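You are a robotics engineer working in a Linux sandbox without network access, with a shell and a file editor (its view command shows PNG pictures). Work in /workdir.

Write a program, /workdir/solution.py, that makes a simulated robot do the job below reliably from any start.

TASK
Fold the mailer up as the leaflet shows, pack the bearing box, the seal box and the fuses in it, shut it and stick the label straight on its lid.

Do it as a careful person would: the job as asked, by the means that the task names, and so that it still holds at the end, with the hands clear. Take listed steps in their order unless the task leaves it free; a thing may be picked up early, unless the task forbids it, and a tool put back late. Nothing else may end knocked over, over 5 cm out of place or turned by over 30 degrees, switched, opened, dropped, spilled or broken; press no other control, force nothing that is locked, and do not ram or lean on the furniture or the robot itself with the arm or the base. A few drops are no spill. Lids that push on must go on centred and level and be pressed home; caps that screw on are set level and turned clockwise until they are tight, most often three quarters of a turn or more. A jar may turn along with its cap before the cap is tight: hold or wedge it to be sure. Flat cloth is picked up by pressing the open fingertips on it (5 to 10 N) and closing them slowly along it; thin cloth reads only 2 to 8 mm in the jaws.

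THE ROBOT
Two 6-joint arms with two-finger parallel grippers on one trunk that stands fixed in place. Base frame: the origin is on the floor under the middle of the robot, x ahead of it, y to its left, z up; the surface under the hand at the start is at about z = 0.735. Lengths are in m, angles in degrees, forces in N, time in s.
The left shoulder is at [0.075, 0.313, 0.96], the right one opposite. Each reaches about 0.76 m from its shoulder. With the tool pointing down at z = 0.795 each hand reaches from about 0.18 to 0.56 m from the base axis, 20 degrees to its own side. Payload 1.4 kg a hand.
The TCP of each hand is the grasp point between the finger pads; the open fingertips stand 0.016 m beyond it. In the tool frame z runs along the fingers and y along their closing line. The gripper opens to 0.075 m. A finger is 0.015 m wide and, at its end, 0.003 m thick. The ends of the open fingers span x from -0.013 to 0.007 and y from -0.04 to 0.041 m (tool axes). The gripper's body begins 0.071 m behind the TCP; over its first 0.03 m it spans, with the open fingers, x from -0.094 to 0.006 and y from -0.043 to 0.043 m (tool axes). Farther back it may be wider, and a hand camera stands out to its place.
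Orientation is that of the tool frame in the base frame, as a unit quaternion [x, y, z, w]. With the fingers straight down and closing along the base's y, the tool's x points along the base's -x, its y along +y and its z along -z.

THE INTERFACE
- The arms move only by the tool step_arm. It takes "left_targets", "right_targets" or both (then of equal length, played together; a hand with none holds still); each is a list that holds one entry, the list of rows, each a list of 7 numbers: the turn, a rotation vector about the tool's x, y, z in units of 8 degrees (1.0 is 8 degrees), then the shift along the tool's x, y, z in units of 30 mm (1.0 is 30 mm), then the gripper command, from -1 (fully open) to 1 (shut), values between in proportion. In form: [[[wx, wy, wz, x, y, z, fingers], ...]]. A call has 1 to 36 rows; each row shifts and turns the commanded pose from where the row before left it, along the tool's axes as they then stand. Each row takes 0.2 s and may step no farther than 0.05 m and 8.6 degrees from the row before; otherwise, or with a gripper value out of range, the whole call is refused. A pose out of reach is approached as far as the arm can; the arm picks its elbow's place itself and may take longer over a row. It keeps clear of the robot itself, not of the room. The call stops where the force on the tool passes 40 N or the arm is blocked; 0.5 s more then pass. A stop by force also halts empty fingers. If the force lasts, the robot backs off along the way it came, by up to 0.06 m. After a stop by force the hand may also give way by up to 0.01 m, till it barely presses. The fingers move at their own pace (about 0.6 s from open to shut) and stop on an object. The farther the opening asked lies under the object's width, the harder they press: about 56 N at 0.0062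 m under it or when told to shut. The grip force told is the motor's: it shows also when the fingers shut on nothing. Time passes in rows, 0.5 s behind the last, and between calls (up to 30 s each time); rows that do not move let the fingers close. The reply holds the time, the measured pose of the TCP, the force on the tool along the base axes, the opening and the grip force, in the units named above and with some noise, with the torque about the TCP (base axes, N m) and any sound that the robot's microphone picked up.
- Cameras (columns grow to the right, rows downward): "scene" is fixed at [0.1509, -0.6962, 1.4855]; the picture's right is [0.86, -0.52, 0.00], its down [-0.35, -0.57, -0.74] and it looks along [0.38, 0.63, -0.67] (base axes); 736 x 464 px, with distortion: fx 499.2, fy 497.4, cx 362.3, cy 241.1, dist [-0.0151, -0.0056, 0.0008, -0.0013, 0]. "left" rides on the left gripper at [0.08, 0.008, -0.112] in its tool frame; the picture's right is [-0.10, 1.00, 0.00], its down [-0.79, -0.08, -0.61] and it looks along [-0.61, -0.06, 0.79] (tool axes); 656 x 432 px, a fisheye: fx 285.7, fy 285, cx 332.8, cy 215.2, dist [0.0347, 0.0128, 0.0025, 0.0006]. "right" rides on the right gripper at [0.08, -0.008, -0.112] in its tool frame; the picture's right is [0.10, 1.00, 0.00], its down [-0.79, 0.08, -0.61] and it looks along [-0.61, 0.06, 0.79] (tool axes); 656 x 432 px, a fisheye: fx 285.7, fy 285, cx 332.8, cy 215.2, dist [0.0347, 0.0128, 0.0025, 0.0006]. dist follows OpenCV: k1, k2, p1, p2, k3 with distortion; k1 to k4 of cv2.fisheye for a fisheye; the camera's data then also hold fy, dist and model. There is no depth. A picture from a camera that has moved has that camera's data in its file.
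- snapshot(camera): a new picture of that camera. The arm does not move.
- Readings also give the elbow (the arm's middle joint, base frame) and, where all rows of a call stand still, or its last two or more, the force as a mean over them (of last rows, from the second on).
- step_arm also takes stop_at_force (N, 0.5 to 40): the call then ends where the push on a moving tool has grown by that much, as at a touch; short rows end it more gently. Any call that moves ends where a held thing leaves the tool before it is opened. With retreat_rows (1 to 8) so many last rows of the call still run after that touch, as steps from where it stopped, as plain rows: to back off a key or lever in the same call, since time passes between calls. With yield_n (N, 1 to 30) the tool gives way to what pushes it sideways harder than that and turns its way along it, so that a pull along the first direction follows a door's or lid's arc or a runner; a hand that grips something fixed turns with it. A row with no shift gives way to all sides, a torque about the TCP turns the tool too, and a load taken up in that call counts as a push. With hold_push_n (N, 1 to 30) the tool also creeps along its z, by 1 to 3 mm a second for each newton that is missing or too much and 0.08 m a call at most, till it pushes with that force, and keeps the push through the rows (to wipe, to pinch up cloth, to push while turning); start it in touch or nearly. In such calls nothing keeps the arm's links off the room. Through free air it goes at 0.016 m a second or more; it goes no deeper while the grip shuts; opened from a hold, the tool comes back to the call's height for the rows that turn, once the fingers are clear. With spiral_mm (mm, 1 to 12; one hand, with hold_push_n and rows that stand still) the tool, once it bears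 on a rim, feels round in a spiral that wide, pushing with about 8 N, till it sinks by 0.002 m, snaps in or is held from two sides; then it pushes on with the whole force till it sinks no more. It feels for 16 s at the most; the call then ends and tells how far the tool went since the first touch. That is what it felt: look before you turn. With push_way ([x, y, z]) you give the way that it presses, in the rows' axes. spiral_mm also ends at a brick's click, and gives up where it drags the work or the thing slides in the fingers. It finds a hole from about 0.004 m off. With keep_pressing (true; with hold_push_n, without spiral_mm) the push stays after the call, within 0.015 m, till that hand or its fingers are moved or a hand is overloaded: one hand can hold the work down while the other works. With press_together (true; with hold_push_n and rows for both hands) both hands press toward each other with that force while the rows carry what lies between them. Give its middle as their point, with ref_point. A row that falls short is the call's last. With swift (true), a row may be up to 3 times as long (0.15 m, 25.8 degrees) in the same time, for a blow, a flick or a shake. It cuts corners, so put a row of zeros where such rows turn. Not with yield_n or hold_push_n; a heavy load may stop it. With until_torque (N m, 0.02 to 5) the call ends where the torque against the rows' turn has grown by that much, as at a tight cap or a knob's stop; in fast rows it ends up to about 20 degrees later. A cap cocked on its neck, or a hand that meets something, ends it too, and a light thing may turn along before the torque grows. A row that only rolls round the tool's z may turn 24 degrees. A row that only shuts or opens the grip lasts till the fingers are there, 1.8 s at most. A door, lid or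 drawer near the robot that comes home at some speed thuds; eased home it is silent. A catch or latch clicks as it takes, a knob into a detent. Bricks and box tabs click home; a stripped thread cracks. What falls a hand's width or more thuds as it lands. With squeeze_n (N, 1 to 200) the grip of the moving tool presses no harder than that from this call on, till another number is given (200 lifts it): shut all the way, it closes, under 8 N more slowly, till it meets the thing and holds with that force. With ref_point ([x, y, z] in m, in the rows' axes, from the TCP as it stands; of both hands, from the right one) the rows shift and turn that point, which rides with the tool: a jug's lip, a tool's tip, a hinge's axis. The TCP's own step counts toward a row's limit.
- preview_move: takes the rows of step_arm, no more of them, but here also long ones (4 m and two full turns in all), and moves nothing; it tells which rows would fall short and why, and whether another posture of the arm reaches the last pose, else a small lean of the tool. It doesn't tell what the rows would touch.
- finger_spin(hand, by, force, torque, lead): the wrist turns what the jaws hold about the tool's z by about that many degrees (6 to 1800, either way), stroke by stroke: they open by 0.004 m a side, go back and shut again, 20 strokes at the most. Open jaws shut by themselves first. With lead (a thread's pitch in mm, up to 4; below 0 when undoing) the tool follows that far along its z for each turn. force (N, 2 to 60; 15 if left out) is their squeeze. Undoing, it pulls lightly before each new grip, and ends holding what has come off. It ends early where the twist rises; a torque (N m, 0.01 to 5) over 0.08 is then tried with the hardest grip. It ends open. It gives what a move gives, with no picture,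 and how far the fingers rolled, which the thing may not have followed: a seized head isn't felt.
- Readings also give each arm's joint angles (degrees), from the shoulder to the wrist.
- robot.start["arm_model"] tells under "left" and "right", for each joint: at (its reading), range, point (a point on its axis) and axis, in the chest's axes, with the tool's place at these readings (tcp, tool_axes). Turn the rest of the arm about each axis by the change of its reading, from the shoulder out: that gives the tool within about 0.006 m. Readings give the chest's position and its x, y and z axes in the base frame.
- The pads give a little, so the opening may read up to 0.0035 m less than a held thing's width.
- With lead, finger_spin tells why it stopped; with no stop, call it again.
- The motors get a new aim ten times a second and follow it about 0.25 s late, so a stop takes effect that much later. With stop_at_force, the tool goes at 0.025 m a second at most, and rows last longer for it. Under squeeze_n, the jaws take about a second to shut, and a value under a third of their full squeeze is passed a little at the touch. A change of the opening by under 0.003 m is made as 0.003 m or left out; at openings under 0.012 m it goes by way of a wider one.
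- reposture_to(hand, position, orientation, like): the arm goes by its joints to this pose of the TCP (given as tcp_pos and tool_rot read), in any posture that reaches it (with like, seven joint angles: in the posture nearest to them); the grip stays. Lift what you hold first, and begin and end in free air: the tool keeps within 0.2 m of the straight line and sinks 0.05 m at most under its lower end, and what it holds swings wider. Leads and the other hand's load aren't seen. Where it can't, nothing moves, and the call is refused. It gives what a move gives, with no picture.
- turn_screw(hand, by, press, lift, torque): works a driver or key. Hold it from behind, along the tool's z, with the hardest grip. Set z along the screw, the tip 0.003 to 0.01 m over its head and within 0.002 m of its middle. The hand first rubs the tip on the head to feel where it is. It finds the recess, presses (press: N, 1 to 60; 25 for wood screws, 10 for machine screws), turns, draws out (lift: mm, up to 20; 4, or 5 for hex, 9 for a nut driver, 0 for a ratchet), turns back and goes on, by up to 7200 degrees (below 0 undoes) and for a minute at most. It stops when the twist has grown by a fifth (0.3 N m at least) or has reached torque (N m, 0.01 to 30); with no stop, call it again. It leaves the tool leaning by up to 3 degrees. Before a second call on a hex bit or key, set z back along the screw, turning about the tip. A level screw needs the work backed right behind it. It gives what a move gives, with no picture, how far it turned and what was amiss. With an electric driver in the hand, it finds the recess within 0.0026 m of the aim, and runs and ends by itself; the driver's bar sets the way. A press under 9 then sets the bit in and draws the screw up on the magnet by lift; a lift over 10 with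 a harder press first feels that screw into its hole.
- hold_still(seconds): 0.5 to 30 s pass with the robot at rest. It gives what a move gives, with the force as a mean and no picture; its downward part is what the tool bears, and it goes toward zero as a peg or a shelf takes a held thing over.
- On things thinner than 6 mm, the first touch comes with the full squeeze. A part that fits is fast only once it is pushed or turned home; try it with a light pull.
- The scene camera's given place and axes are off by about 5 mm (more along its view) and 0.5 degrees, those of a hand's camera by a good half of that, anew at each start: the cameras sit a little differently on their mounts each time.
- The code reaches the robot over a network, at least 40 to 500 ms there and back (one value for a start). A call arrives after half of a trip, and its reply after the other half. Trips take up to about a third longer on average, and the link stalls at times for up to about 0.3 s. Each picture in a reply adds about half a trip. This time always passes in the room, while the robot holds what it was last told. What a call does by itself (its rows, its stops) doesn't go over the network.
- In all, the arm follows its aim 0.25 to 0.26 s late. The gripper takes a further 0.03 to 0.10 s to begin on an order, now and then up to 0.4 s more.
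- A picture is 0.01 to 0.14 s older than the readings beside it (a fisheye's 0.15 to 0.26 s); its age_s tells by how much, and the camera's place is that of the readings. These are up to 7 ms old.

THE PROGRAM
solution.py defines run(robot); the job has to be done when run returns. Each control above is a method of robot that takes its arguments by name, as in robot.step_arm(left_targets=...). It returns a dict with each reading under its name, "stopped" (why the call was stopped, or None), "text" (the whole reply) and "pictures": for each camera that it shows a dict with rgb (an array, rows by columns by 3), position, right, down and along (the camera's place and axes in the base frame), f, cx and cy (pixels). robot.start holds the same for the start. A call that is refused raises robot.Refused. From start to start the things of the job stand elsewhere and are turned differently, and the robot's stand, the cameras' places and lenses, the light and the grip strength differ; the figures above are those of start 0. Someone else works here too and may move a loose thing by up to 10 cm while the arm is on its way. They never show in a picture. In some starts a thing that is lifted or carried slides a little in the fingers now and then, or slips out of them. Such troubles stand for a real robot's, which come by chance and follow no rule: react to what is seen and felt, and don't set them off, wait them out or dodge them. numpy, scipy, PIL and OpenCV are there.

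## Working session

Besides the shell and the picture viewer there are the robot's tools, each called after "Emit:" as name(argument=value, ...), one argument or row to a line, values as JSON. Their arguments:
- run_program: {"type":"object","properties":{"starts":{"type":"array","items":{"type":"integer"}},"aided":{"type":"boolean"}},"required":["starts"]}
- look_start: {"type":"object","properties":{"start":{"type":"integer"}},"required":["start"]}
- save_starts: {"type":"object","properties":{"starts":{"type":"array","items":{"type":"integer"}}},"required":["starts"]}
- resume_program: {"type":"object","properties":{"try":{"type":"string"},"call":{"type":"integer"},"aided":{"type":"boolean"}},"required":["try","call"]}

Start 0 reads:
time: 0.0
left_tcp_pos: [0.3036, 0.5521, 0.9529]
left_tool_rot: [-0.001, 1.0, 0.011, -0.001]
left_ft_force: [0.5, -0.7, 0.3]
left_ft_torque: [0.02, 0.02, -0.02]
left_grip_width: 0.0749
left_gripper_force: 0.0
left_joint angles: [-40.8, 24.0, 0.0, 81.6, 73.7, 91.0, -40.7]
left_elbow: [0.1561, 0.383, 1.2011]
right_tcp_pos: [0.3089, -0.1268, 0.9806]
right_tool_rot: [-0.003, 1.0, -0.002, 0.001]
right_ft_force: [-0.2, -0.1, 0.5]
right_ft_torque: [0.02, 0.03, 0.03]
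right_grip_width: 0.0749
right_gripper_force: 0.1
right_joint angles: [30.7, 15.0, 0.0, 87.5, 77.6, 90.2, 30.4]
right_elbow: [0.1359, -0.2551, 1.2153]
chest position: [-0.0001, 0.0, 0.9601]
chest axes: [[1.0, 0.0004, 0.0], [-0.0004, 1.0, 0.0], [0.0, 0.0, 1.0]]
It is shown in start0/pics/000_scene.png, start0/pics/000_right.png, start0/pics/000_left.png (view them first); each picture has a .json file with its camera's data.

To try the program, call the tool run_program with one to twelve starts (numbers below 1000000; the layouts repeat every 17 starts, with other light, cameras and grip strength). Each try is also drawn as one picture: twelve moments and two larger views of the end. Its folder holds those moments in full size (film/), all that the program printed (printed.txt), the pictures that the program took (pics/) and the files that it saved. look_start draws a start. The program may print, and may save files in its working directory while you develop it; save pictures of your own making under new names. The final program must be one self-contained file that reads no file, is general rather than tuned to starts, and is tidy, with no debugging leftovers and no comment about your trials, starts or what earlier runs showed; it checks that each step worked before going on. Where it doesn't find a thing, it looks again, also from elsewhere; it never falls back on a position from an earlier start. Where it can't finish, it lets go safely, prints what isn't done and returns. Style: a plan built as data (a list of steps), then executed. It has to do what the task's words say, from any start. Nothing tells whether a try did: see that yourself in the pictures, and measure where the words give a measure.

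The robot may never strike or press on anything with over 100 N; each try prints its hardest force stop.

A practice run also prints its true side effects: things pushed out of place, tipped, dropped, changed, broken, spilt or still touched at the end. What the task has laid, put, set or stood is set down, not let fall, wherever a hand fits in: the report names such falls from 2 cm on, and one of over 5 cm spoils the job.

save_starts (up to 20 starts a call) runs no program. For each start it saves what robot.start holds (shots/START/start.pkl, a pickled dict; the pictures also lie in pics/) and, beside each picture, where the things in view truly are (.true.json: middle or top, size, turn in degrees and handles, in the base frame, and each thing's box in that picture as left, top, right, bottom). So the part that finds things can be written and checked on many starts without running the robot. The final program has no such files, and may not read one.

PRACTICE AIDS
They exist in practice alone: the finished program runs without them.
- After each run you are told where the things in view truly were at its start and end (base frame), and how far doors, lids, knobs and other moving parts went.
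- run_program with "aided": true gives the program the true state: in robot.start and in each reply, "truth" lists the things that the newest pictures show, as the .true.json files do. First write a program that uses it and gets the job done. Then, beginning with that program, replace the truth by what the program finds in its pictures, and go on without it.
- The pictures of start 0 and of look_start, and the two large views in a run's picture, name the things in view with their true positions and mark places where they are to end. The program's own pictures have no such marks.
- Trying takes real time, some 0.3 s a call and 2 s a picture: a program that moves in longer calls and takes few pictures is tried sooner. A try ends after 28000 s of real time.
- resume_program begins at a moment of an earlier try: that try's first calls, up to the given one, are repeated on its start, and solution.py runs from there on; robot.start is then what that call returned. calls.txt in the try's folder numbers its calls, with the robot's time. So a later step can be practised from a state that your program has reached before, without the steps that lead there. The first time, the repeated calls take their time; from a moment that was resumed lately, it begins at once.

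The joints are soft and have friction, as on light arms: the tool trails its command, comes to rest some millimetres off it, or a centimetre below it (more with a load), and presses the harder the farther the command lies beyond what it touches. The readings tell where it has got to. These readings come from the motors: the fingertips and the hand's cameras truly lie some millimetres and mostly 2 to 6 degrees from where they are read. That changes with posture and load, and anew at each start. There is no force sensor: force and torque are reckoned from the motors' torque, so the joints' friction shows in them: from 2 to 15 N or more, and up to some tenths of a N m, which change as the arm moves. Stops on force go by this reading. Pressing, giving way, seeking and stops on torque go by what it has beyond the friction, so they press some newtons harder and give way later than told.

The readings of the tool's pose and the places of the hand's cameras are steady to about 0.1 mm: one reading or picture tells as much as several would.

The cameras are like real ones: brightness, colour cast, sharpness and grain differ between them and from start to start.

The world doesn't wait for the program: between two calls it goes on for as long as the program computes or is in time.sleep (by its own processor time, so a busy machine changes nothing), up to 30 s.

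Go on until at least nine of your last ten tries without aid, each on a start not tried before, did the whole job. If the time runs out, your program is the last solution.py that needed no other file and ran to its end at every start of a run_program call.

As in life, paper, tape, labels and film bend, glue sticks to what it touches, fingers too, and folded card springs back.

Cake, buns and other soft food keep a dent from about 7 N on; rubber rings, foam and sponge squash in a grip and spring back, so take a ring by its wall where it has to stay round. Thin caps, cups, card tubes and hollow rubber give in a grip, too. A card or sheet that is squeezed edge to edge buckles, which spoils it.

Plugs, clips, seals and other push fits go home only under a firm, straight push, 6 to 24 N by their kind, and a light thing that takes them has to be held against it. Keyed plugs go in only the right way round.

```bash
cd /workdir && ls -laR . | head -50 && cat start0/pics/*.json && nproc && free -g && python3 -c "import sys; print(sys.version)" && pip list 2>/dev/null
```

```text
.:
total 16
drwxr-xr-x  4 agent agent 4096 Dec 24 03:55 .
drwxr-xr-x 22 root  root  4096 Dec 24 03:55 ..
drwxr-xr-x  2 agent agent 4096 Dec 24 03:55 pics
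drwxr-xr-x  3 agent agent 4096 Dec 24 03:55 start0

./pics:
total 8
drwxr-xr-x 2 agent agent 4096 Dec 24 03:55 .
drwxr-xr-x 4 agent agent 4096 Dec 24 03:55 ..

./start0:
total 12
drwxr-xr-x 3 agent agent 4096 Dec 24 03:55 .
drwxr-xr-x 4 agent agent 4096 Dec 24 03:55 ..
drwxr-xr-x 2 agent agent 4096 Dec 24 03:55 pics

./start0/pics:
total 1280
drwxr-xr-x 2 agent agent   4096 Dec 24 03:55 .
drwxr-xr-x 3 agent agent   4096 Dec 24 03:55 ..
-rw-r--r-- 1 agent agent    271 Jan  1  1970 000_left.json
-rw-r--r-- 1 agent agent 409646 Jan  1  1970 000_left.png
-rw-r--r-- 1 agent agent    273 Jan  1  1970 000_right.json
-rw-r--r-- 1 agent agent 379427 Jan  1  1970 000_right.png
-rw-r--r-- 1 agent agent    277 Jan  1  1970 000_scene.json
-rw-r--r-- 1 agent agent 491853 Jan  1  1970 000_scene.png
{"position": [0.2238, 0.557, 1.0646], "right": [0.0946, 0.9953, 0.021], "down": [0.7882, -0.0878, 0.6091], "along": [0.6081, -0.041, -0.7928], "f": 285.7, "cx": 332.8, "cy": 215.2, "fy": 285.0, "dist": [0.0347, 0.0128, 0.0025, 0.0006], "model": "fisheye", "age_s": 0.236}{"position": [0.2287, -0.1343, 1.0917], "right": [-0.1034, 0.9946, -0.0036], "down": [0.7848, 0.0839, 0.614], "along": [0.611, 0.0606, -0.7893], "f": 285.7, "cx": 332.8, "cy": 215.2, "fy": 285.0, "dist": [0.0347, 0.0128, 0.0025, 0.0006], "model": "fisheye", "age_s": 0.191}{"position": [0.1509, -0.6962, 1.4855], "right": [0.856, -0.517, 0.0], "down": [-0.3468, -0.5741, -0.7417], "along": [0.3835, 0.6349, -0.6707], "f": 499.2, "cx": 362.3, "cy": 241.1, "fy": 497.4, "dist": [-0.0151, -0.0056, 0.0008, -0.0013, 0], "model": "radial", "age_s": 0.112}2
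               total        used        free      shared  buff/cache   available
Mem:               3           0           3           0           0           3
Swap:              0           0           0
3.13.15 (main, Aug  5 2026, 12:25:43) [GCC 15.3.0]
```

View /workdir/start0/pics/000_scene.png

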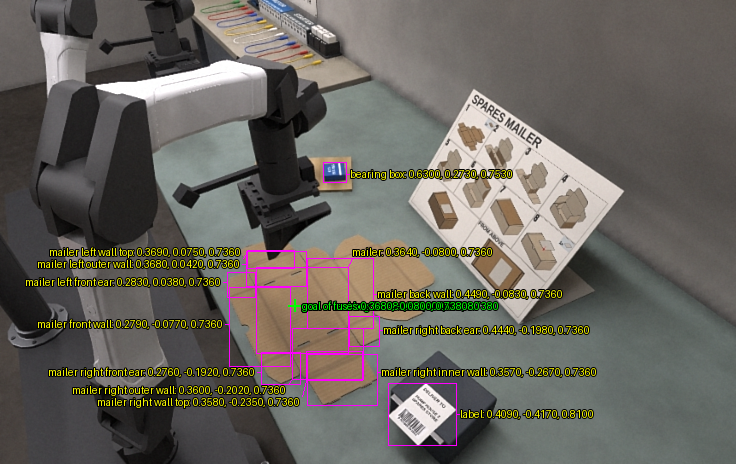

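View /workdir/start0/pics/000_right.png

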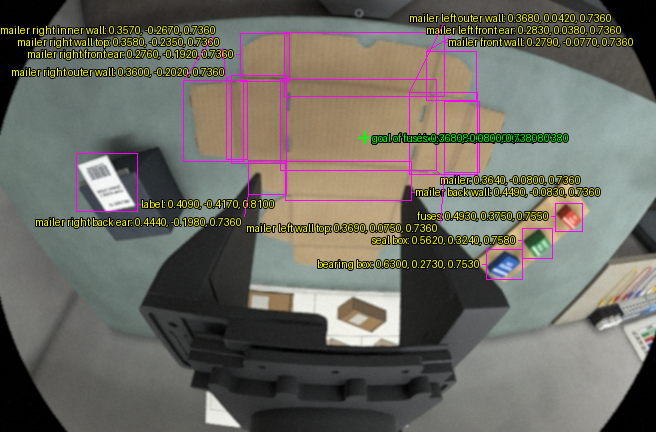

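View /workdir/start0/pics/000_left.png

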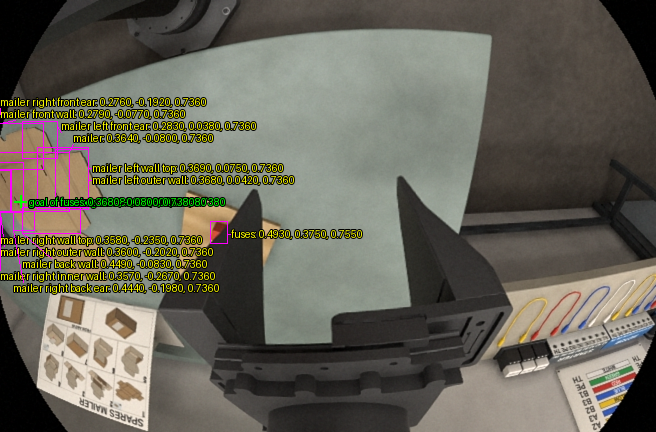

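Emit:
save_starts(
  starts=[0,1,2,3,4,5,6,7,8,9,10,11,12,13,14,15,16],
)

```text
shots/0: start.pkl, pics/000_scene.true.json, pics/000_right.true.json, pics/000_left.true.json
shots/1: start.pkl, pics/000_scene.true.json, pics/000_right.true.json, pics/000_left.true.json
shots/2: start.pkl, pics/000_scene.true.json, pics/000_right.true.json, pics/000_left.true.json
shots/3: start.pkl, pics/000_scene.true.json, pics/000_right.true.json, pics/000_left.true.json
shots/4: start.pkl, pics/000_scene.true.json, pics/000_right.true.json, pics/000_left.true.json
shots/5: start.pkl, pics/000_scene.true.json, pics/000_right.true.json, pics/000_left.true.json
shots/6: start.pkl, pics/000_scene.true.json, pics/000_right.true.json, pics/000_left.true.json
shots/7: start.pkl, pics/000_scene.true.json, pics/000_right.true.json, pics/000_left.true.json
shots/8: start.pkl, pics/000_scene.true.json, pics/000_right.true.json, pics/000_left.true.json
shots/9: start.pkl, pics/000_scene.true.json, pics/000_right.true.json, pics/000_left.true.json
shots/10: start.pkl, pics/000_scene.true.json, pics/000_right.true.json, pics/000_left.true.json
shots/11: start.pkl, pics/000_scene.true.json, pics/000_right.true.json, pics/000_left.true.json
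shots/12: start.pkl, pics/000_scene.true.json, pics/000_right.true.json, pics/000_left.true.json
shots/13: start.pkl, pics/000_scene.true.json, pics/000_right.true.json, pics/000_left.true.json
shots/14: start.pkl, pics/000_scene.true.json, pics/000_right.true.json, pics/000_left.true.json
shots/15: start.pkl, pics/000_scene.true.json, pics/000_right.true.json, pics/000_left.true.json
shots/16: start.pkl, pics/000_scene.true.json, pics/000_right.true.json, pics/000_left.true.json
```

```bash
cd /workdir && ls -R shots/0; cat shots/0/pics/000_scene.true.json; echo; cat shots/0/pics/000_right.true.json; python3 -c "
import pickle
d=pickle.load(open('shots/0/start.pkl','rb'))
for k,v in d.items():
    if k!='pictures': print(k,':',v)
for k,v in d['pictures'].items():
    print(k,{a:(b if a!='rgb' else b.shape) for a,b in v.items()})
"; python3 -c "
import numpy, scipy, cv2, PIL
print(numpy.__version__, scipy.__version__, cv2.__version__, PIL.__version__)
try:
    import matplotlib; print(matplotlib.__version__)
except Exception as e: print(e)
"
```

```text
shots/0:
pics
start.pkl

shots/0/pics:
000_left.json
000_left.png
000_left.true.json
000_right.json
000_right.png
000_right.true.json
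000_scene.json
000_scene.png
000_scene.true.json
{"time_s": 0.0, "things": [{"name": "mailer", "centre": [0.364, -0.08, 0.736], "size": [0.186, 0.113, 0.003], "yaw": -92.0, "tilt": 0, "foot_top_z": [0.735, 0.738], "box": [256, 267, 348, 353]}, {"name": "bearing box", "centre": [0.63, 0.273, 0.753], "size": [0.055, 0.055, 0.019], "yaw": 65.0, "tilt": 0, "foot_top_z": [0.744, 0.763], "box": [323, 162, 346, 182]}, {"name": "mailer inside", "top": [0.368, -0.08, 0.738], "size": [0.142, 0.086], "yaw": -92.0}, {"name": "seal box", "centre": [0.562, 0.324, 0.758], "size": [0.044, 0.044, 0.028], "yaw": 54.0, "tilt": 0, "foot_top_z": [0.744, 0.772]}, {"name": "fuses", "centre": [0.493, 0.375, 0.755], "size": [0.062, 0.03, 0.022], "yaw": 64.0, "tilt": 0, "foot_top_z": [0.744, 0.766]}, {"name": "label", "centre": [0.409, -0.417, 0.81], "size": [0.06, 0.08, 0.0], "yaw": -79.0, "tilt": 0, "foot_top_z": [0.809, 0.811], "box": [388, 383, 456, 445]}, {"name": "mailer front wall", "centre": [0.279, -0.077, 0.736], "moves": "turns", "axis": [0.03, 1.0, 0.0], "pivot": [0.307, -0.078, 0.736], "now": 0.0, "shut_open": [90.0, 0.0], "box": [229, 287, 290, 366]}, {"name": "mailer right front ear", "centre": [0.276, -0.192, 0.736], "handles": [[0.279, -0.212, 0.736]], "moves": "turns", "axis": [-1.0, 0.03, 0.0], "pivot": [0.274, -0.167, 0.736], "now": -0.0, "shut_open": [90.0, 0.0], "box": [261, 352, 300, 384]}, {"name": "mailer right outer wall", "centre": [0.36, -0.202, 0.736], "moves": "turns", "axis": [-1.0, 0.03, 0.0], "pivot": [0.361, -0.173, 0.736], "now": -0.0, "shut_open": [90.0, 0.0], "box": [292, 328, 363, 379]}, {"name": "mailer right wall top", "centre": [0.358, -0.235, 0.736], "moves": "turns", "axis": [-1.0, 0.03, 0.0], "pivot": [0.359, -0.231, 0.736], "now": 0.0, "shut_open": [90.0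, 0.0], "box": [306, 351, 362, 380]}, {"name": "mailer back wall", "centre": [0.449, -0.083, 0.736], "moves": "turns", "axis": [-0.03, -1.0, 0.0], "pivot": [0.42, -0.082, 0.736], "now": -0.0, "shut_open": [90.0, 0.0], "box": [307, 258, 373, 328]}, {"name": "mailer right inner wall", "centre": [0.357, -0.267, 0.736], "handles": [[0.357, -0.287, 0.736]], "moves": "turns", "axis": [-1.0, 0.03, 0.0], "pivot": [0.358, -0.238, 0.736], "now": 0.0, "shut_open": [90.0, 0.0], "box": [307, 354, 377, 405]}, {"name": "mailer right back ear", "centre": [0.444, -0.198, 0.736], "handles": [[0.439, -0.217, 0.736]], "moves": "turns", "axis": [-1.0, 0.03, 0.0], "pivot": [0.447, -0.173, 0.736], "now": 0.0, "shut_open": [90.0, 0.0], "box": [349, 316, 379, 346]}, {"name": "mailer left front ear", "centre": [0.283, 0.038, 0.736], "handles": [[0.288, 0.057, 0.736]], "moves": "turns", "axis": [1.0, -0.03, 0.0], "pivot": [0.281, 0.013, 0.736], "now": -0.0, "shut_open": [90.0, 0.0], "box": [227, 272, 255, 297]}, {"name": "mailer left outer wall", "centre": [0.368, 0.042, 0.736], "moves": "turns", "axis": [1.0, -0.03, 0.0], "pivot": [0.367, 0.013, 0.736], "now": -0.0, "shut_open": [90.0, 0.0], "box": [246, 251, 306, 286]}, {"name": "mailer left wall top", "centre": [0.369, 0.075, 0.736], "moves": "turns", "axis": [1.0, -0.03, 0.0], "pivot": [0.369, 0.071, 0.736], "now": 0.0, "shut_open": [90.0, 0.0], "box": [247, 250, 294, 268]}]}
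{"time_s": 0.0, "things": [{"name": "mailer", "centre": [0.364, -0.08, 0.736], "size": [0.186, 0.113, 0.003], "yaw": -92.0, "tilt": 0, "foot_top_z": [0.735, 0.738], "box": [280, 79, 436, 170]}, {"name": "bearing box", "centre": [0.63, 0.273, 0.753], "size": [0.055, 0.055, 0.019], "yaw": 65.0, "tilt": 0, "foot_top_z": [0.744, 0.763], "box": [486, 249, 522, 279]}, {"name": "mailer inside", "top": [0.368, -0.08, 0.738], "size": [0.142, 0.086], "yaw": -92.0}, {"name": "seal box", "centre": [0.562, 0.324, 0.758], "size": [0.044, 0.044, 0.028], "yaw": 54.0, "tilt": 0, "foot_top_z": [0.744, 0.772], "box": [522, 228, 552, 258]}, {"name": "fuses", "centre": [0.493, 0.375, 0.755], "size": [0.062, 0.03, 0.022], "yaw": 64.0, "tilt": 0, "foot_top_z": [0.744, 0.766], "box": [555, 203, 582, 231]}, {"name": "label", "centre": [0.409, -0.417, 0.81], "size": [0.06, 0.08, 0.0], "yaw": -79.0, "tilt": 0, "foot_top_z": [0.809, 0.811], "box": [76, 153, 137, 211]}, {"name": "mailer front wall", "centre": [0.279, -0.077, 0.736], "moves": "turns", "axis": [0.03, 1.0, 0.0], "pivot": [0.307, -0.078, 0.736], "now": 0.0, "shut_open": [90.0, 0.0], "box": [284, 32, 444, 96]}, {"name": "mailer right front ear", "centre": [0.276, -0.192, 0.736], "handles": [[0.279, -0.212, 0.736]], "moves": "turns", "axis": [-1.0, 0.03, 0.0], "pivot": [0.274, -0.167, 0.736], "now": -0.0, "shut_open": [90.0, 0.0], "box": [240, 33, 289, 81]}, {"name": "mailer right outer wall", "centre": [0.36, -0.202, 0.736], "moves": "turns", "axis": [-1.0, 0.03, 0.0], "pivot": [0.361, -0.173, 0.736], "now": -0.0, "shut_open": [90.0, 0.0], "box": [231, 75, 286, 163]}, {"name": "mailer right wall top", "centre": [0.358, -0.235, 0.736], "moves": "turns", "axis": [-1.0, 0.03, 0.0], "pivot": [0.359, -0.231, 0.736], "now": 0.0, "shut_open": [90.0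, 0.0], "box": [226, 80, 247, 159]}, {"name": "mailer back wall", "centre": [0.449, -0.083, 0.736], "moves": "turns", "axis": [-0.03, -1.0, 0.0], "pivot": [0.42, -0.082, 0.736], "now": -0.0, "shut_open": [90.0, 0.0], "box": [285, 161, 411, 200]}, {"name": "mailer right inner wall", "centre": [0.357, -0.267, 0.736], "handles": [[0.357, -0.287, 0.736]], "moves": "turns", "axis": [-1.0, 0.03, 0.0], "pivot": [0.358, -0.238, 0.736], "now": 0.0, "shut_open": [90.0, 0.0], "box": [183, 80, 243, 161]}, {"name": "mailer right back ear", "centre": [0.444, -0.198, 0.736], "handles": [[0.439, -0.217, 0.736]], "moves": "turns", "axis": [-1.0, 0.03, 0.0], "pivot": [0.447, -0.173, 0.736], "now": 0.0, "shut_open": [90.0, 0.0], "box": [248, 160, 286, 194]}, {"name": "mailer left front ear", "centre": [0.283, 0.038, 0.736], "handles": [[0.288, 0.057, 0.736]], "moves": "turns", "axis": [1.0, -0.03, 0.0], "pivot": [0.281, 0.013, 0.736], "now": -0.0, "shut_open": [90.0, 0.0], "box": [426, 51, 476, 100]}, {"name": "mailer left outer wall", "centre": [0.368, 0.042, 0.736], "moves": "turns", "axis": [1.0, -0.03, 0.0], "pivot": [0.367, 0.013, 0.736], "now": -0.0, "shut_open": [90.0, 0.0], "box": [409, 92, 477, 174]}, {"name": "mailer left wall top", "centre": [0.369, 0.075, 0.736], "moves": "turns", "axis": [1.0, -0.03, 0.0], "pivot": [0.369, 0.071, 0.736], "now": 0.0, "shut_open": [90.0, 0.0], "box": [444, 101, 479, 172]}]}stopped : None
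text : time: 0.0
left_tcp_pos: [0.3036, 0.5521, 0.9529]
left_tool_rot: [-0.001, 1.0, 0.011, -0.001]
left_ft_force: [0.5, -0.7, 0.3]
left_ft_torque: [0.02, 0.02, -0.02]
left_grip_width: 0.0749
left_gripper_force: 0.0
left_joint angles: [-40.8, 24.0, 0.0, 81.6, 73.7, 91.0, -40.7]
left_elbow: [0.1561, 0.383, 1.2011]
right_tcp_pos: [0.3089, -0.1268, 0.9806]
right_tool_rot: [-0.003, 1.0, -0.002, 0.001]
right_ft_force: [-0.2, -0.1, 0.5]
right_ft_torque: [0.02, 0.03, 0.03]
right_grip_width: 0.0749
right_gripper_force: 0.1
right_joint angles: [30.7, 15.0, 0.0, 87.5, 77.6, 90.2, 30.4]
right_elbow: [0.1359, -0.2551, 1.2153]
chest position: [-0.0001, 0.0, 0.9601]
chest axes: [[1.0, 0.0004, 0.0], [-0.0004, 1.0, 0.0], [0.0, 0.0, 1.0]]
time : 0.0
left_tcp_pos : [0.3036, 0.5521, 0.9529]
left_tool_rot : [-0.001, 1.0, 0.011, -0.001]
left_ft_force : [0.5, -0.7, 0.3]
left_ft_torque : [0.02, 0.02, -0.02]
left_grip_width : 0.0749
left_gripper_force : 0.0
left_joint angles : [-40.8, 24.0, 0.0, 81.6, 73.7, 91.0, -40.7]
left_elbow : [0.1561, 0.383, 1.2011]
right_tcp_pos : [0.3089, -0.1268, 0.9806]
right_tool_rot : [-0.003, 1.0, -0.002, 0.001]
right_ft_force : [-0.2, -0.1, 0.5]
right_ft_torque : [0.02, 0.03, 0.03]
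right_grip_width : 0.0749
right_gripper_force : 0.1
right_joint angles : [30.7, 15.0, 0.0, 87.5, 77.6, 90.2, 30.4]
right_elbow : [0.1359, -0.2551, 1.2153]
chest position : [-0.0001, 0.0, 0.9601]
chest axes : [[1.0, 0.0004, 0.0], [-0.0004, 1.0, 0.0], [0.0, 0.0, 1.0]]
arm_model : {'left': {'at': [-40.76, 24.03, 0.0, 81.58, 73.68, 91.03, -40.67], 'range': [[-148.0, 173.0], [-88.0, 118.0], [0.0, 0.0], [2.0, 175.0], [-88.0, 88.0], [2.0, 178.0], [-118.0, 118.0]], 'point': [[0.06, 0.3, -0.0409], [0.0752, 0.313, 0.0], [0.0752, 0.313, 0.0], [0.1566, 0.3832, 0.2411], [0.3475, 0.5478, 0.233], [0.3781, 0.5742, 0.1595], [0.3481, 0.5492, 0.1237]], 'axis': [[0.0, 0.0, -1.0], [-0.6529, 0.7574, 0.0], [0.0, 0.0, 0.0], [-0.6529, 0.7574, 0.0], [-0.6529, 0.7574, 0.0], [0.7574, 0.6529, 0.0125], [0.0023, -0.0217, 0.9998]], 'slides': [False, False, False, False, False, False, False], 'tcp': [0.3038, 0.552, -0.0072], 'tool_axes': [[-1.0, -0.0017, 0.0023], [-0.0016, 0.9998, 0.0217], [-0.0023, 0.0217, -0.9998]]}, 'right': {'at': [30.69, 14.95, 0.0, 87.47, 77.56, 90.21, 30.41], 'range': [[-148.0, 173.0], [-88.0, 118.0], [0.0, 0.0], [2.0, 175.0], [-88.0, 88.0], [2.0, 178.0], [-118.0, 118.0]], 'point': [[0.06, -0.3, -0.0409], [0.0772, -0.2898, 0.0], [0.0772, -0.2898, 0.0], [0.1358, -0.255, 0.2551], [0.3526, -0.1263, 0.2609], [0.3866, -0.1061, 0.1869], [0.3527, -0.1264, 0.1516]], 'axis': [[0.0, 0.0, 1.0], [-0.5104, 0.8599, 0.0], [0.0, 0.0, 0.0], [-0.5104, 0.8599, 0.0], [-0.5104, 0.8599, 0.0], [-0.8599, -0.5104, -0.0003], [0.0021, -0.003, -1.0]], 'slides': [False, False, False, False, False, False, False], 'tcp': [0.309, -0.127, 0.0205], 'tool_axes': [[-1.0, -0.0049, -0.002], [-0.0049, 1.0, -0.003], [0.0021, -0.003, -1.0]]}}
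scene {'position': array([ 0.1509, -0.6962,  1.4855]), 'right': array([ 0.856, -0.517,  0.   ]), 'down': array([-0.3468, -0.5741, -0.7417]), 'along': array([ 0.3835,  0.6349, -0.6707]), 'f': 499.2, 'cx': 362.3, 'cy': 241.1, 'fy': 497.4, 'dist': array([-0.0151, -0.0056,  0.0008, -0.0013,  0.    ]), 'model': 'radial', 'age_s': 0.112, 'rgb': (464, 736, 3)}
right {'position': array([ 0.2287, -0.1343,  1.0917]), 'right': array([-0.1034,  0.9946, -0.0036]), 'down': array([0.7848, 0.0839, 0.614 ]), 'along': array([ 0.611 ,  0.0606, -0.7893]), 'f': 285.7, 'cx': 332.8, 'cy': 215.2, 'fy': 285.0, 'dist': array([0.0347, 0.0128, 0.0025, 0.0006]), 'model': 'fisheye', 'age_s': 0.191, 'rgb': (432, 656, 3)}
left {'position': array([0.2238, 0.557 , 1.0646]), 'right': array([0.0946, 0.9953, 0.021 ]), 'down': array([ 0.7882, -0.0878,  0.6091]), 'along': array([ 0.6081, -0.041 , -0.7928]), 'f': 285.7, 'cx': 332.8, 'cy': 215.2, 'fy': 285.0, 'dist': array([0.0347, 0.0128, 0.0025, 0.0006]), 'model': 'fisheye', 'age_s': 0.236, 'rgb': (432, 656, 3)}
2.3.5 1.16.1 4.12.0 12.3.0
No module named 'matplotlib'
```

View /workdir/shots/0/pics/000_scene.png

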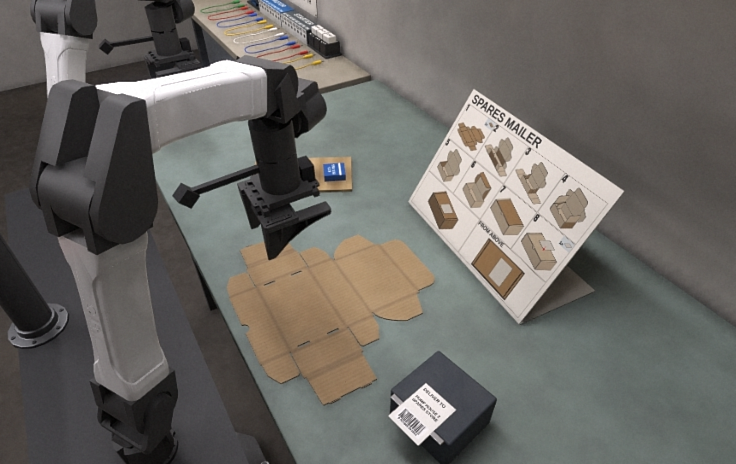

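```bash
cd /workdir && mkdir -p tmp && python3 -c "
import cv2, numpy as np
im=cv2.imread('shots/0/pics/000_scene.png')
src=np.float32([[474,89],[624,191],[519,323],[409,202]])
dst=np.float32([[0,0],[1200,0],[1200,900],[0,900]])
H=cv2.getPerspectiveTransform(src,dst)
cv2.imwrite('tmp/leaf.png',cv2.warpPerspective(im,H,(1200,900),flags=cv2.INTER_CUBIC))
ims=[cv2.resize(cv2.imread(f'shots/{i}/pics/000_scene.png'),(490,309),interpolation=cv2.INTER_AREA) for i in range(1,17)]
cv2.imwrite('tmp/all.png',np.vstack([np.hstack(ims[r*4:r*4+4]) for r in range(4)]))
"
python3 -c "
import json,pickle
for i in range(17):
    th={}
    for c in ['scene','right','left']:
        for t in json.load(open(f'/workdir/shots/{i}/pics/000_{c}.true.json'))['things']: th[t['name']]=t
    d=pickle.load(open(f'/workdir/shots/{i}/start.pkl','rb'))
    print(i,' | '.join(f\"{n} {th[n]['centre']} {th[n]['size']} {th[n]['yaw']}\" for n in ['mailer','bearing box','seal box','fuses','label'] if n in th))
    print('    ',d['left_tcp_pos'],d['right_tcp_pos'],d['chest position'],d['pictures']['scene']['position'])
"

```

```text
0 mailer [0.364, -0.08, 0.736] [0.186, 0.113, 0.003] -92.0 | bearing box [0.63, 0.273, 0.753] [0.055, 0.055, 0.019] 65.0 | seal box [0.562, 0.324, 0.758] [0.044, 0.044, 0.028] 54.0 | fuses [0.493, 0.375, 0.755] [0.062, 0.03, 0.022] 64.0 | label [0.409, -0.417, 0.81] [0.06, 0.08, 0.0] -79.0
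     [0.3036, 0.5521, 0.9529] [0.3089, -0.1268, 0.9806] [-0.0001, 0.0, 0.9601] [ 0.1509 -0.6962  1.4855]
1 mailer [0.297, -0.127, 0.736] [0.186, 0.113, 0.003] -89.0 | bearing box [0.47, 0.338, 0.753] [0.055, 0.055, 0.019] -153.0 | seal box [0.492, 0.255, 0.758] [0.044, 0.044, 0.028] -164.0 | fuses [0.514, 0.172, 0.755] [0.062, 0.03, 0.022] -154.0 | label [0.333, -0.483, 0.81] [0.06, 0.08, 0.0] -59.0
     [0.2677, 0.4564, 0.9911] [0.2957, -0.151, 0.9941] [0.0, 0.0001, 0.9601] [0.3058 0.5719 1.6474]
2 mailer [0.222, -0.179, 0.736] [0.186, 0.113, 0.003] -77.0 | bearing box [0.447, 0.289, 0.753] [0.055, 0.055, 0.019] 157.0 | seal box [0.398, 0.219, 0.758] [0.044, 0.044, 0.028] 146.0 | fuses [0.349, 0.148, 0.755] [0.062, 0.03, 0.022] 156.0 | label [0.309, -0.473, 0.81] [0.06, 0.08, 0.0] -59.0
     [0.3181, 0.1018, 0.9521] [0.3168, -0.2352, 1.0136] [0.0001, 0.0002, 0.9601] [ 0.3724 -1.0339  1.1685]
3 mailer [0.344, -0.024, 0.736] [0.186, 0.113, 0.003] -75.0 | bearing box [0.376, 0.42, 0.753] [0.055, 0.055, 0.019] -172.0 | seal box [0.37, 0.334, 0.758] [0.044, 0.044, 0.028] 177.0 | fuses [0.364, 0.249, 0.755] [0.062, 0.03, 0.022] -173.0 | label [0.329, -0.431, 0.81] [0.06, 0.08, 0.0] -91.0
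     [0.332, 0.2167, 0.9807] [0.2724, -0.0486, 0.9513] [0.0, 0.0001, 0.9602] [0.1598 1.1096 1.5758]
4 mailer [0.356, -0.02, 0.736] [0.186, 0.113, 0.003] -53.0 | bearing box [0.319, 0.258, 0.753] [0.055, 0.055, 0.019] -60.0 | seal box [0.401, 0.284, 0.758] [0.044, 0.044, 0.028] -71.0 | fuses [0.483, 0.309, 0.755] [0.062, 0.03, 0.022] -61.0 | label [0.398, -0.489, 0.81] [0.06, 0.08, 0.0] -67.0
     [0.2433, 0.4866, 1.0154] [0.3141, -0.1135, 0.9519] [0.0001, -0.0, 0.9601] [0.0576 0.0954 2.2314]
5 mailer [0.444, -0.109, 0.736] [0.186, 0.113, 0.003] -116.0 | bearing box [0.471, 0.217, 0.753] [0.055, 0.055, 0.019] -2.0 | seal box [0.491, 0.3, 0.758] [0.044, 0.044, 0.028] -13.0 | fuses [0.512, 0.383, 0.755] [0.062, 0.03, 0.022] -3.0 | label [0.482, -0.345, 0.81] [0.06, 0.08, 0.0] -122.0
     [0.3107, 0.5414, 0.9526] [0.2716, -0.4474, 0.975] [-0.0, 0.0002, 0.9599] [ 0.2311 -0.5747  1.6443]
6 mailer [0.439, -0.142, 0.736] [0.186, 0.113, 0.003] -107.0 | bearing box [0.41, 0.249, 0.753] [0.055, 0.055, 0.019] -31.0 | seal box [0.469, 0.312, 0.758] [0.044, 0.044, 0.028] -42.0 | fuses [0.527, 0.375, 0.755] [0.062, 0.03, 0.022] -32.0 | label [0.41, -0.443, 0.81] [0.06, 0.08, 0.0] -107.0
     [0.3138, 0.1162, 0.9514] [0.3092, -0.1257, 1.0034] [-0.0002, -0.0, 0.9598] [0.1996 0.7483 1.4194]
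7 mailer [0.343, 0.021, 0.736] [0.186, 0.113, 0.003] -64.0 | bearing box [0.547, 0.353, 0.753] [0.055, 0.055, 0.019] 85.0 | seal box [0.465, 0.378, 0.758] [0.044, 0.044, 0.028] 74.0 | fuses [0.383, 0.402, 0.755] [0.062, 0.03, 0.022] 84.0 | label [0.422, -0.311, 0.81] [0.06, 0.08, 0.0] -98.0
     [0.2025, 0.5134, 1.0257] [0.2723, -0.0138, 0.9515] [0.0001, -0.0001, 0.9602] [0.3701 0.7645 1.5519]
8 mailer [0.331, -0.167, 0.736] [0.186, 0.113, 0.003] -107.0 | bearing box [0.31, 0.315, 0.753] [0.055, 0.055, 0.019] -121.0 | seal box [0.373, 0.257, 0.758] [0.044, 0.044, 0.028] -132.0 | fuses [0.436, 0.199, 0.755] [0.062, 0.03, 0.022] -122.0 | label [0.37, -0.475, 0.81] [0.06, 0.08, 0.0] -72.0
     [0.3113, 0.1258, 0.9857] [0.363, -0.1568, 0.9514] [0.0001, -0.0002, 0.96] [0.1618 0.7152 1.3824]
9 mailer [0.339, -0.245, 0.736] [0.186, 0.113, 0.003] -114.0 | bearing box [0.48, 0.079, 0.753] [0.055, 0.055, 0.019] -15.0 | seal box [0.519, 0.156, 0.758] [0.044, 0.044, 0.028] -26.0 | fuses [0.558, 0.232, 0.755] [0.062, 0.03, 0.022] -16.0 | label [0.373, -0.547, 0.81] [0.06, 0.08, 0.0] -118.0
     [0.3775, 0.446, 0.9508] [0.325, -0.2234, 1.0011] [-0.0002, 0.0002, 0.9599] [0.1397 0.5158 1.6964]
10 mailer [0.454, 0.063, 0.736] [0.186, 0.113, 0.003] -85.0 | bearing box [0.583, 0.346, 0.753] [0.055, 0.055, 0.019] -51.0 | seal box [0.659, 0.385, 0.758] [0.044, 0.044, 0.028] -62.0 | fuses [0.735, 0.425, 0.755] [0.062, 0.03, 0.022] -52.0 | label [0.533, -0.298, 0.81] [0.06, 0.08, 0.0] -113.0
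     [0.2583, 0.5886, 0.9522] [0.3259, -0.0778, 0.9513] [-0.0001, 0.0, 0.96] [0.4686 0.9508 1.4682]
11 mailer [0.468, -0.093, 0.736] [0.186, 0.113, 0.003] -69.0 | bearing box [0.54, 0.306, 0.753] [0.055, 0.055, 0.019] -159.0 | seal box [0.554, 0.221, 0.758] [0.044, 0.044, 0.028] -170.0 | fuses [0.568, 0.136, 0.755] [0.062, 0.03, 0.022] -160.0 | label [0.407, -0.498, 0.81] [0.06, 0.08, 0.0] -78.0
     [0.336, 0.5152, 0.9523] [0.361, -0.1602, 0.9516] [-0.0, -0.0, 0.9601] [-0.0798 -0.955   1.7799]
12 mailer [0.391, -0.077, 0.736] [0.186, 0.113, 0.003] -119.0 | bearing box [0.249, 0.307, 0.753] [0.055, 0.055, 0.019] -106.0 | seal box [0.324, 0.267, 0.758] [0.044, 0.044, 0.028] -117.0 | fuses [0.4, 0.226, 0.755] [0.062, 0.03, 0.022] -107.0 | label [0.315, -0.449, 0.81] [0.06, 0.08, 0.0] -84.0
     [0.2995, 0.1481, 0.9837] [0.2637, -0.0685, 0.9809] [-0.0, 0.0, 0.96] [0.1208 1.0826 1.6044]
13 mailer [0.387, -0.134, 0.736] [0.186, 0.113, 0.003] -59.0 | bearing box [0.263, 0.357, 0.753] [0.055, 0.055, 0.019] -112.0 | seal box [0.334, 0.309, 0.758] [0.044, 0.044, 0.028] -123.0 | fuses [0.405, 0.261, 0.755] [0.062, 0.03, 0.022] -113.0 | label [0.338, -0.472, 0.81] [0.06, 0.08, 0.0] -64.0
     [0.3116, 0.1232, 1.0035] [0.3514, -0.1797, 0.951] [0.0, 0.0001, 0.9598] [ 0.2754 -0.7574  1.5921]
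14 mailer [0.375, -0.109, 0.736] [0.186, 0.113, 0.003] -113.0 | bearing box [0.534, 0.243, 0.753] [0.055, 0.055, 0.019] 80.0 | seal box [0.454, 0.275, 0.758] [0.044, 0.044, 0.028] 69.0 | fuses [0.375, 0.306, 0.755] [0.062, 0.03, 0.022] 79.0 | label [0.36, -0.468, 0.81] [0.06, 0.08, 0.0] -83.0
     [0.3819, 0.2, 0.9519] [0.2976, -0.153, 0.9894] [-0.0, 0.0001, 0.9601] [ 0.09   -0.8787  1.388 ]
15 mailer [0.33, -0.163, 0.736] [0.186, 0.113, 0.003] 21.0 | bearing box [0.374, 0.251, 0.753] [0.055, 0.055, 0.019] -47.0 | seal box [0.448, 0.296, 0.758] [0.044, 0.044, 0.028] -58.0 | fuses [0.521, 0.34, 0.755] [0.062, 0.03, 0.022] -48.0 | label [0.351, -0.415, 0.81] [0.06, 0.08, 0.0] -105.0
     [0.2571, 0.0899, 1.0028] [0.3015, -0.1432, 1.0176] [0.0002, 0.0, 0.9601] [ 0.2214 -0.676   1.6112]
16 mailer [0.355, 0.048, 0.736] [0.186, 0.113, 0.003] -73.0 | bearing box [0.34, 0.42, 0.753] [0.055, 0.055, 0.019] -120.0 | seal box [0.404, 0.362, 0.758] [0.044, 0.044, 0.028] -131.0 | fuses [0.467, 0.304, 0.755] [0.062, 0.03, 0.022] -121.0 | label [0.427, -0.32, 0.81] [0.06, 0.08, 0.0] -95.0
     [0.3068, 0.3353, 0.9767] [0.2724, -0.0067, 0.9515] [-0.0001, -0.0, 0.9599] [0.317  0.9136 1.4007]
```

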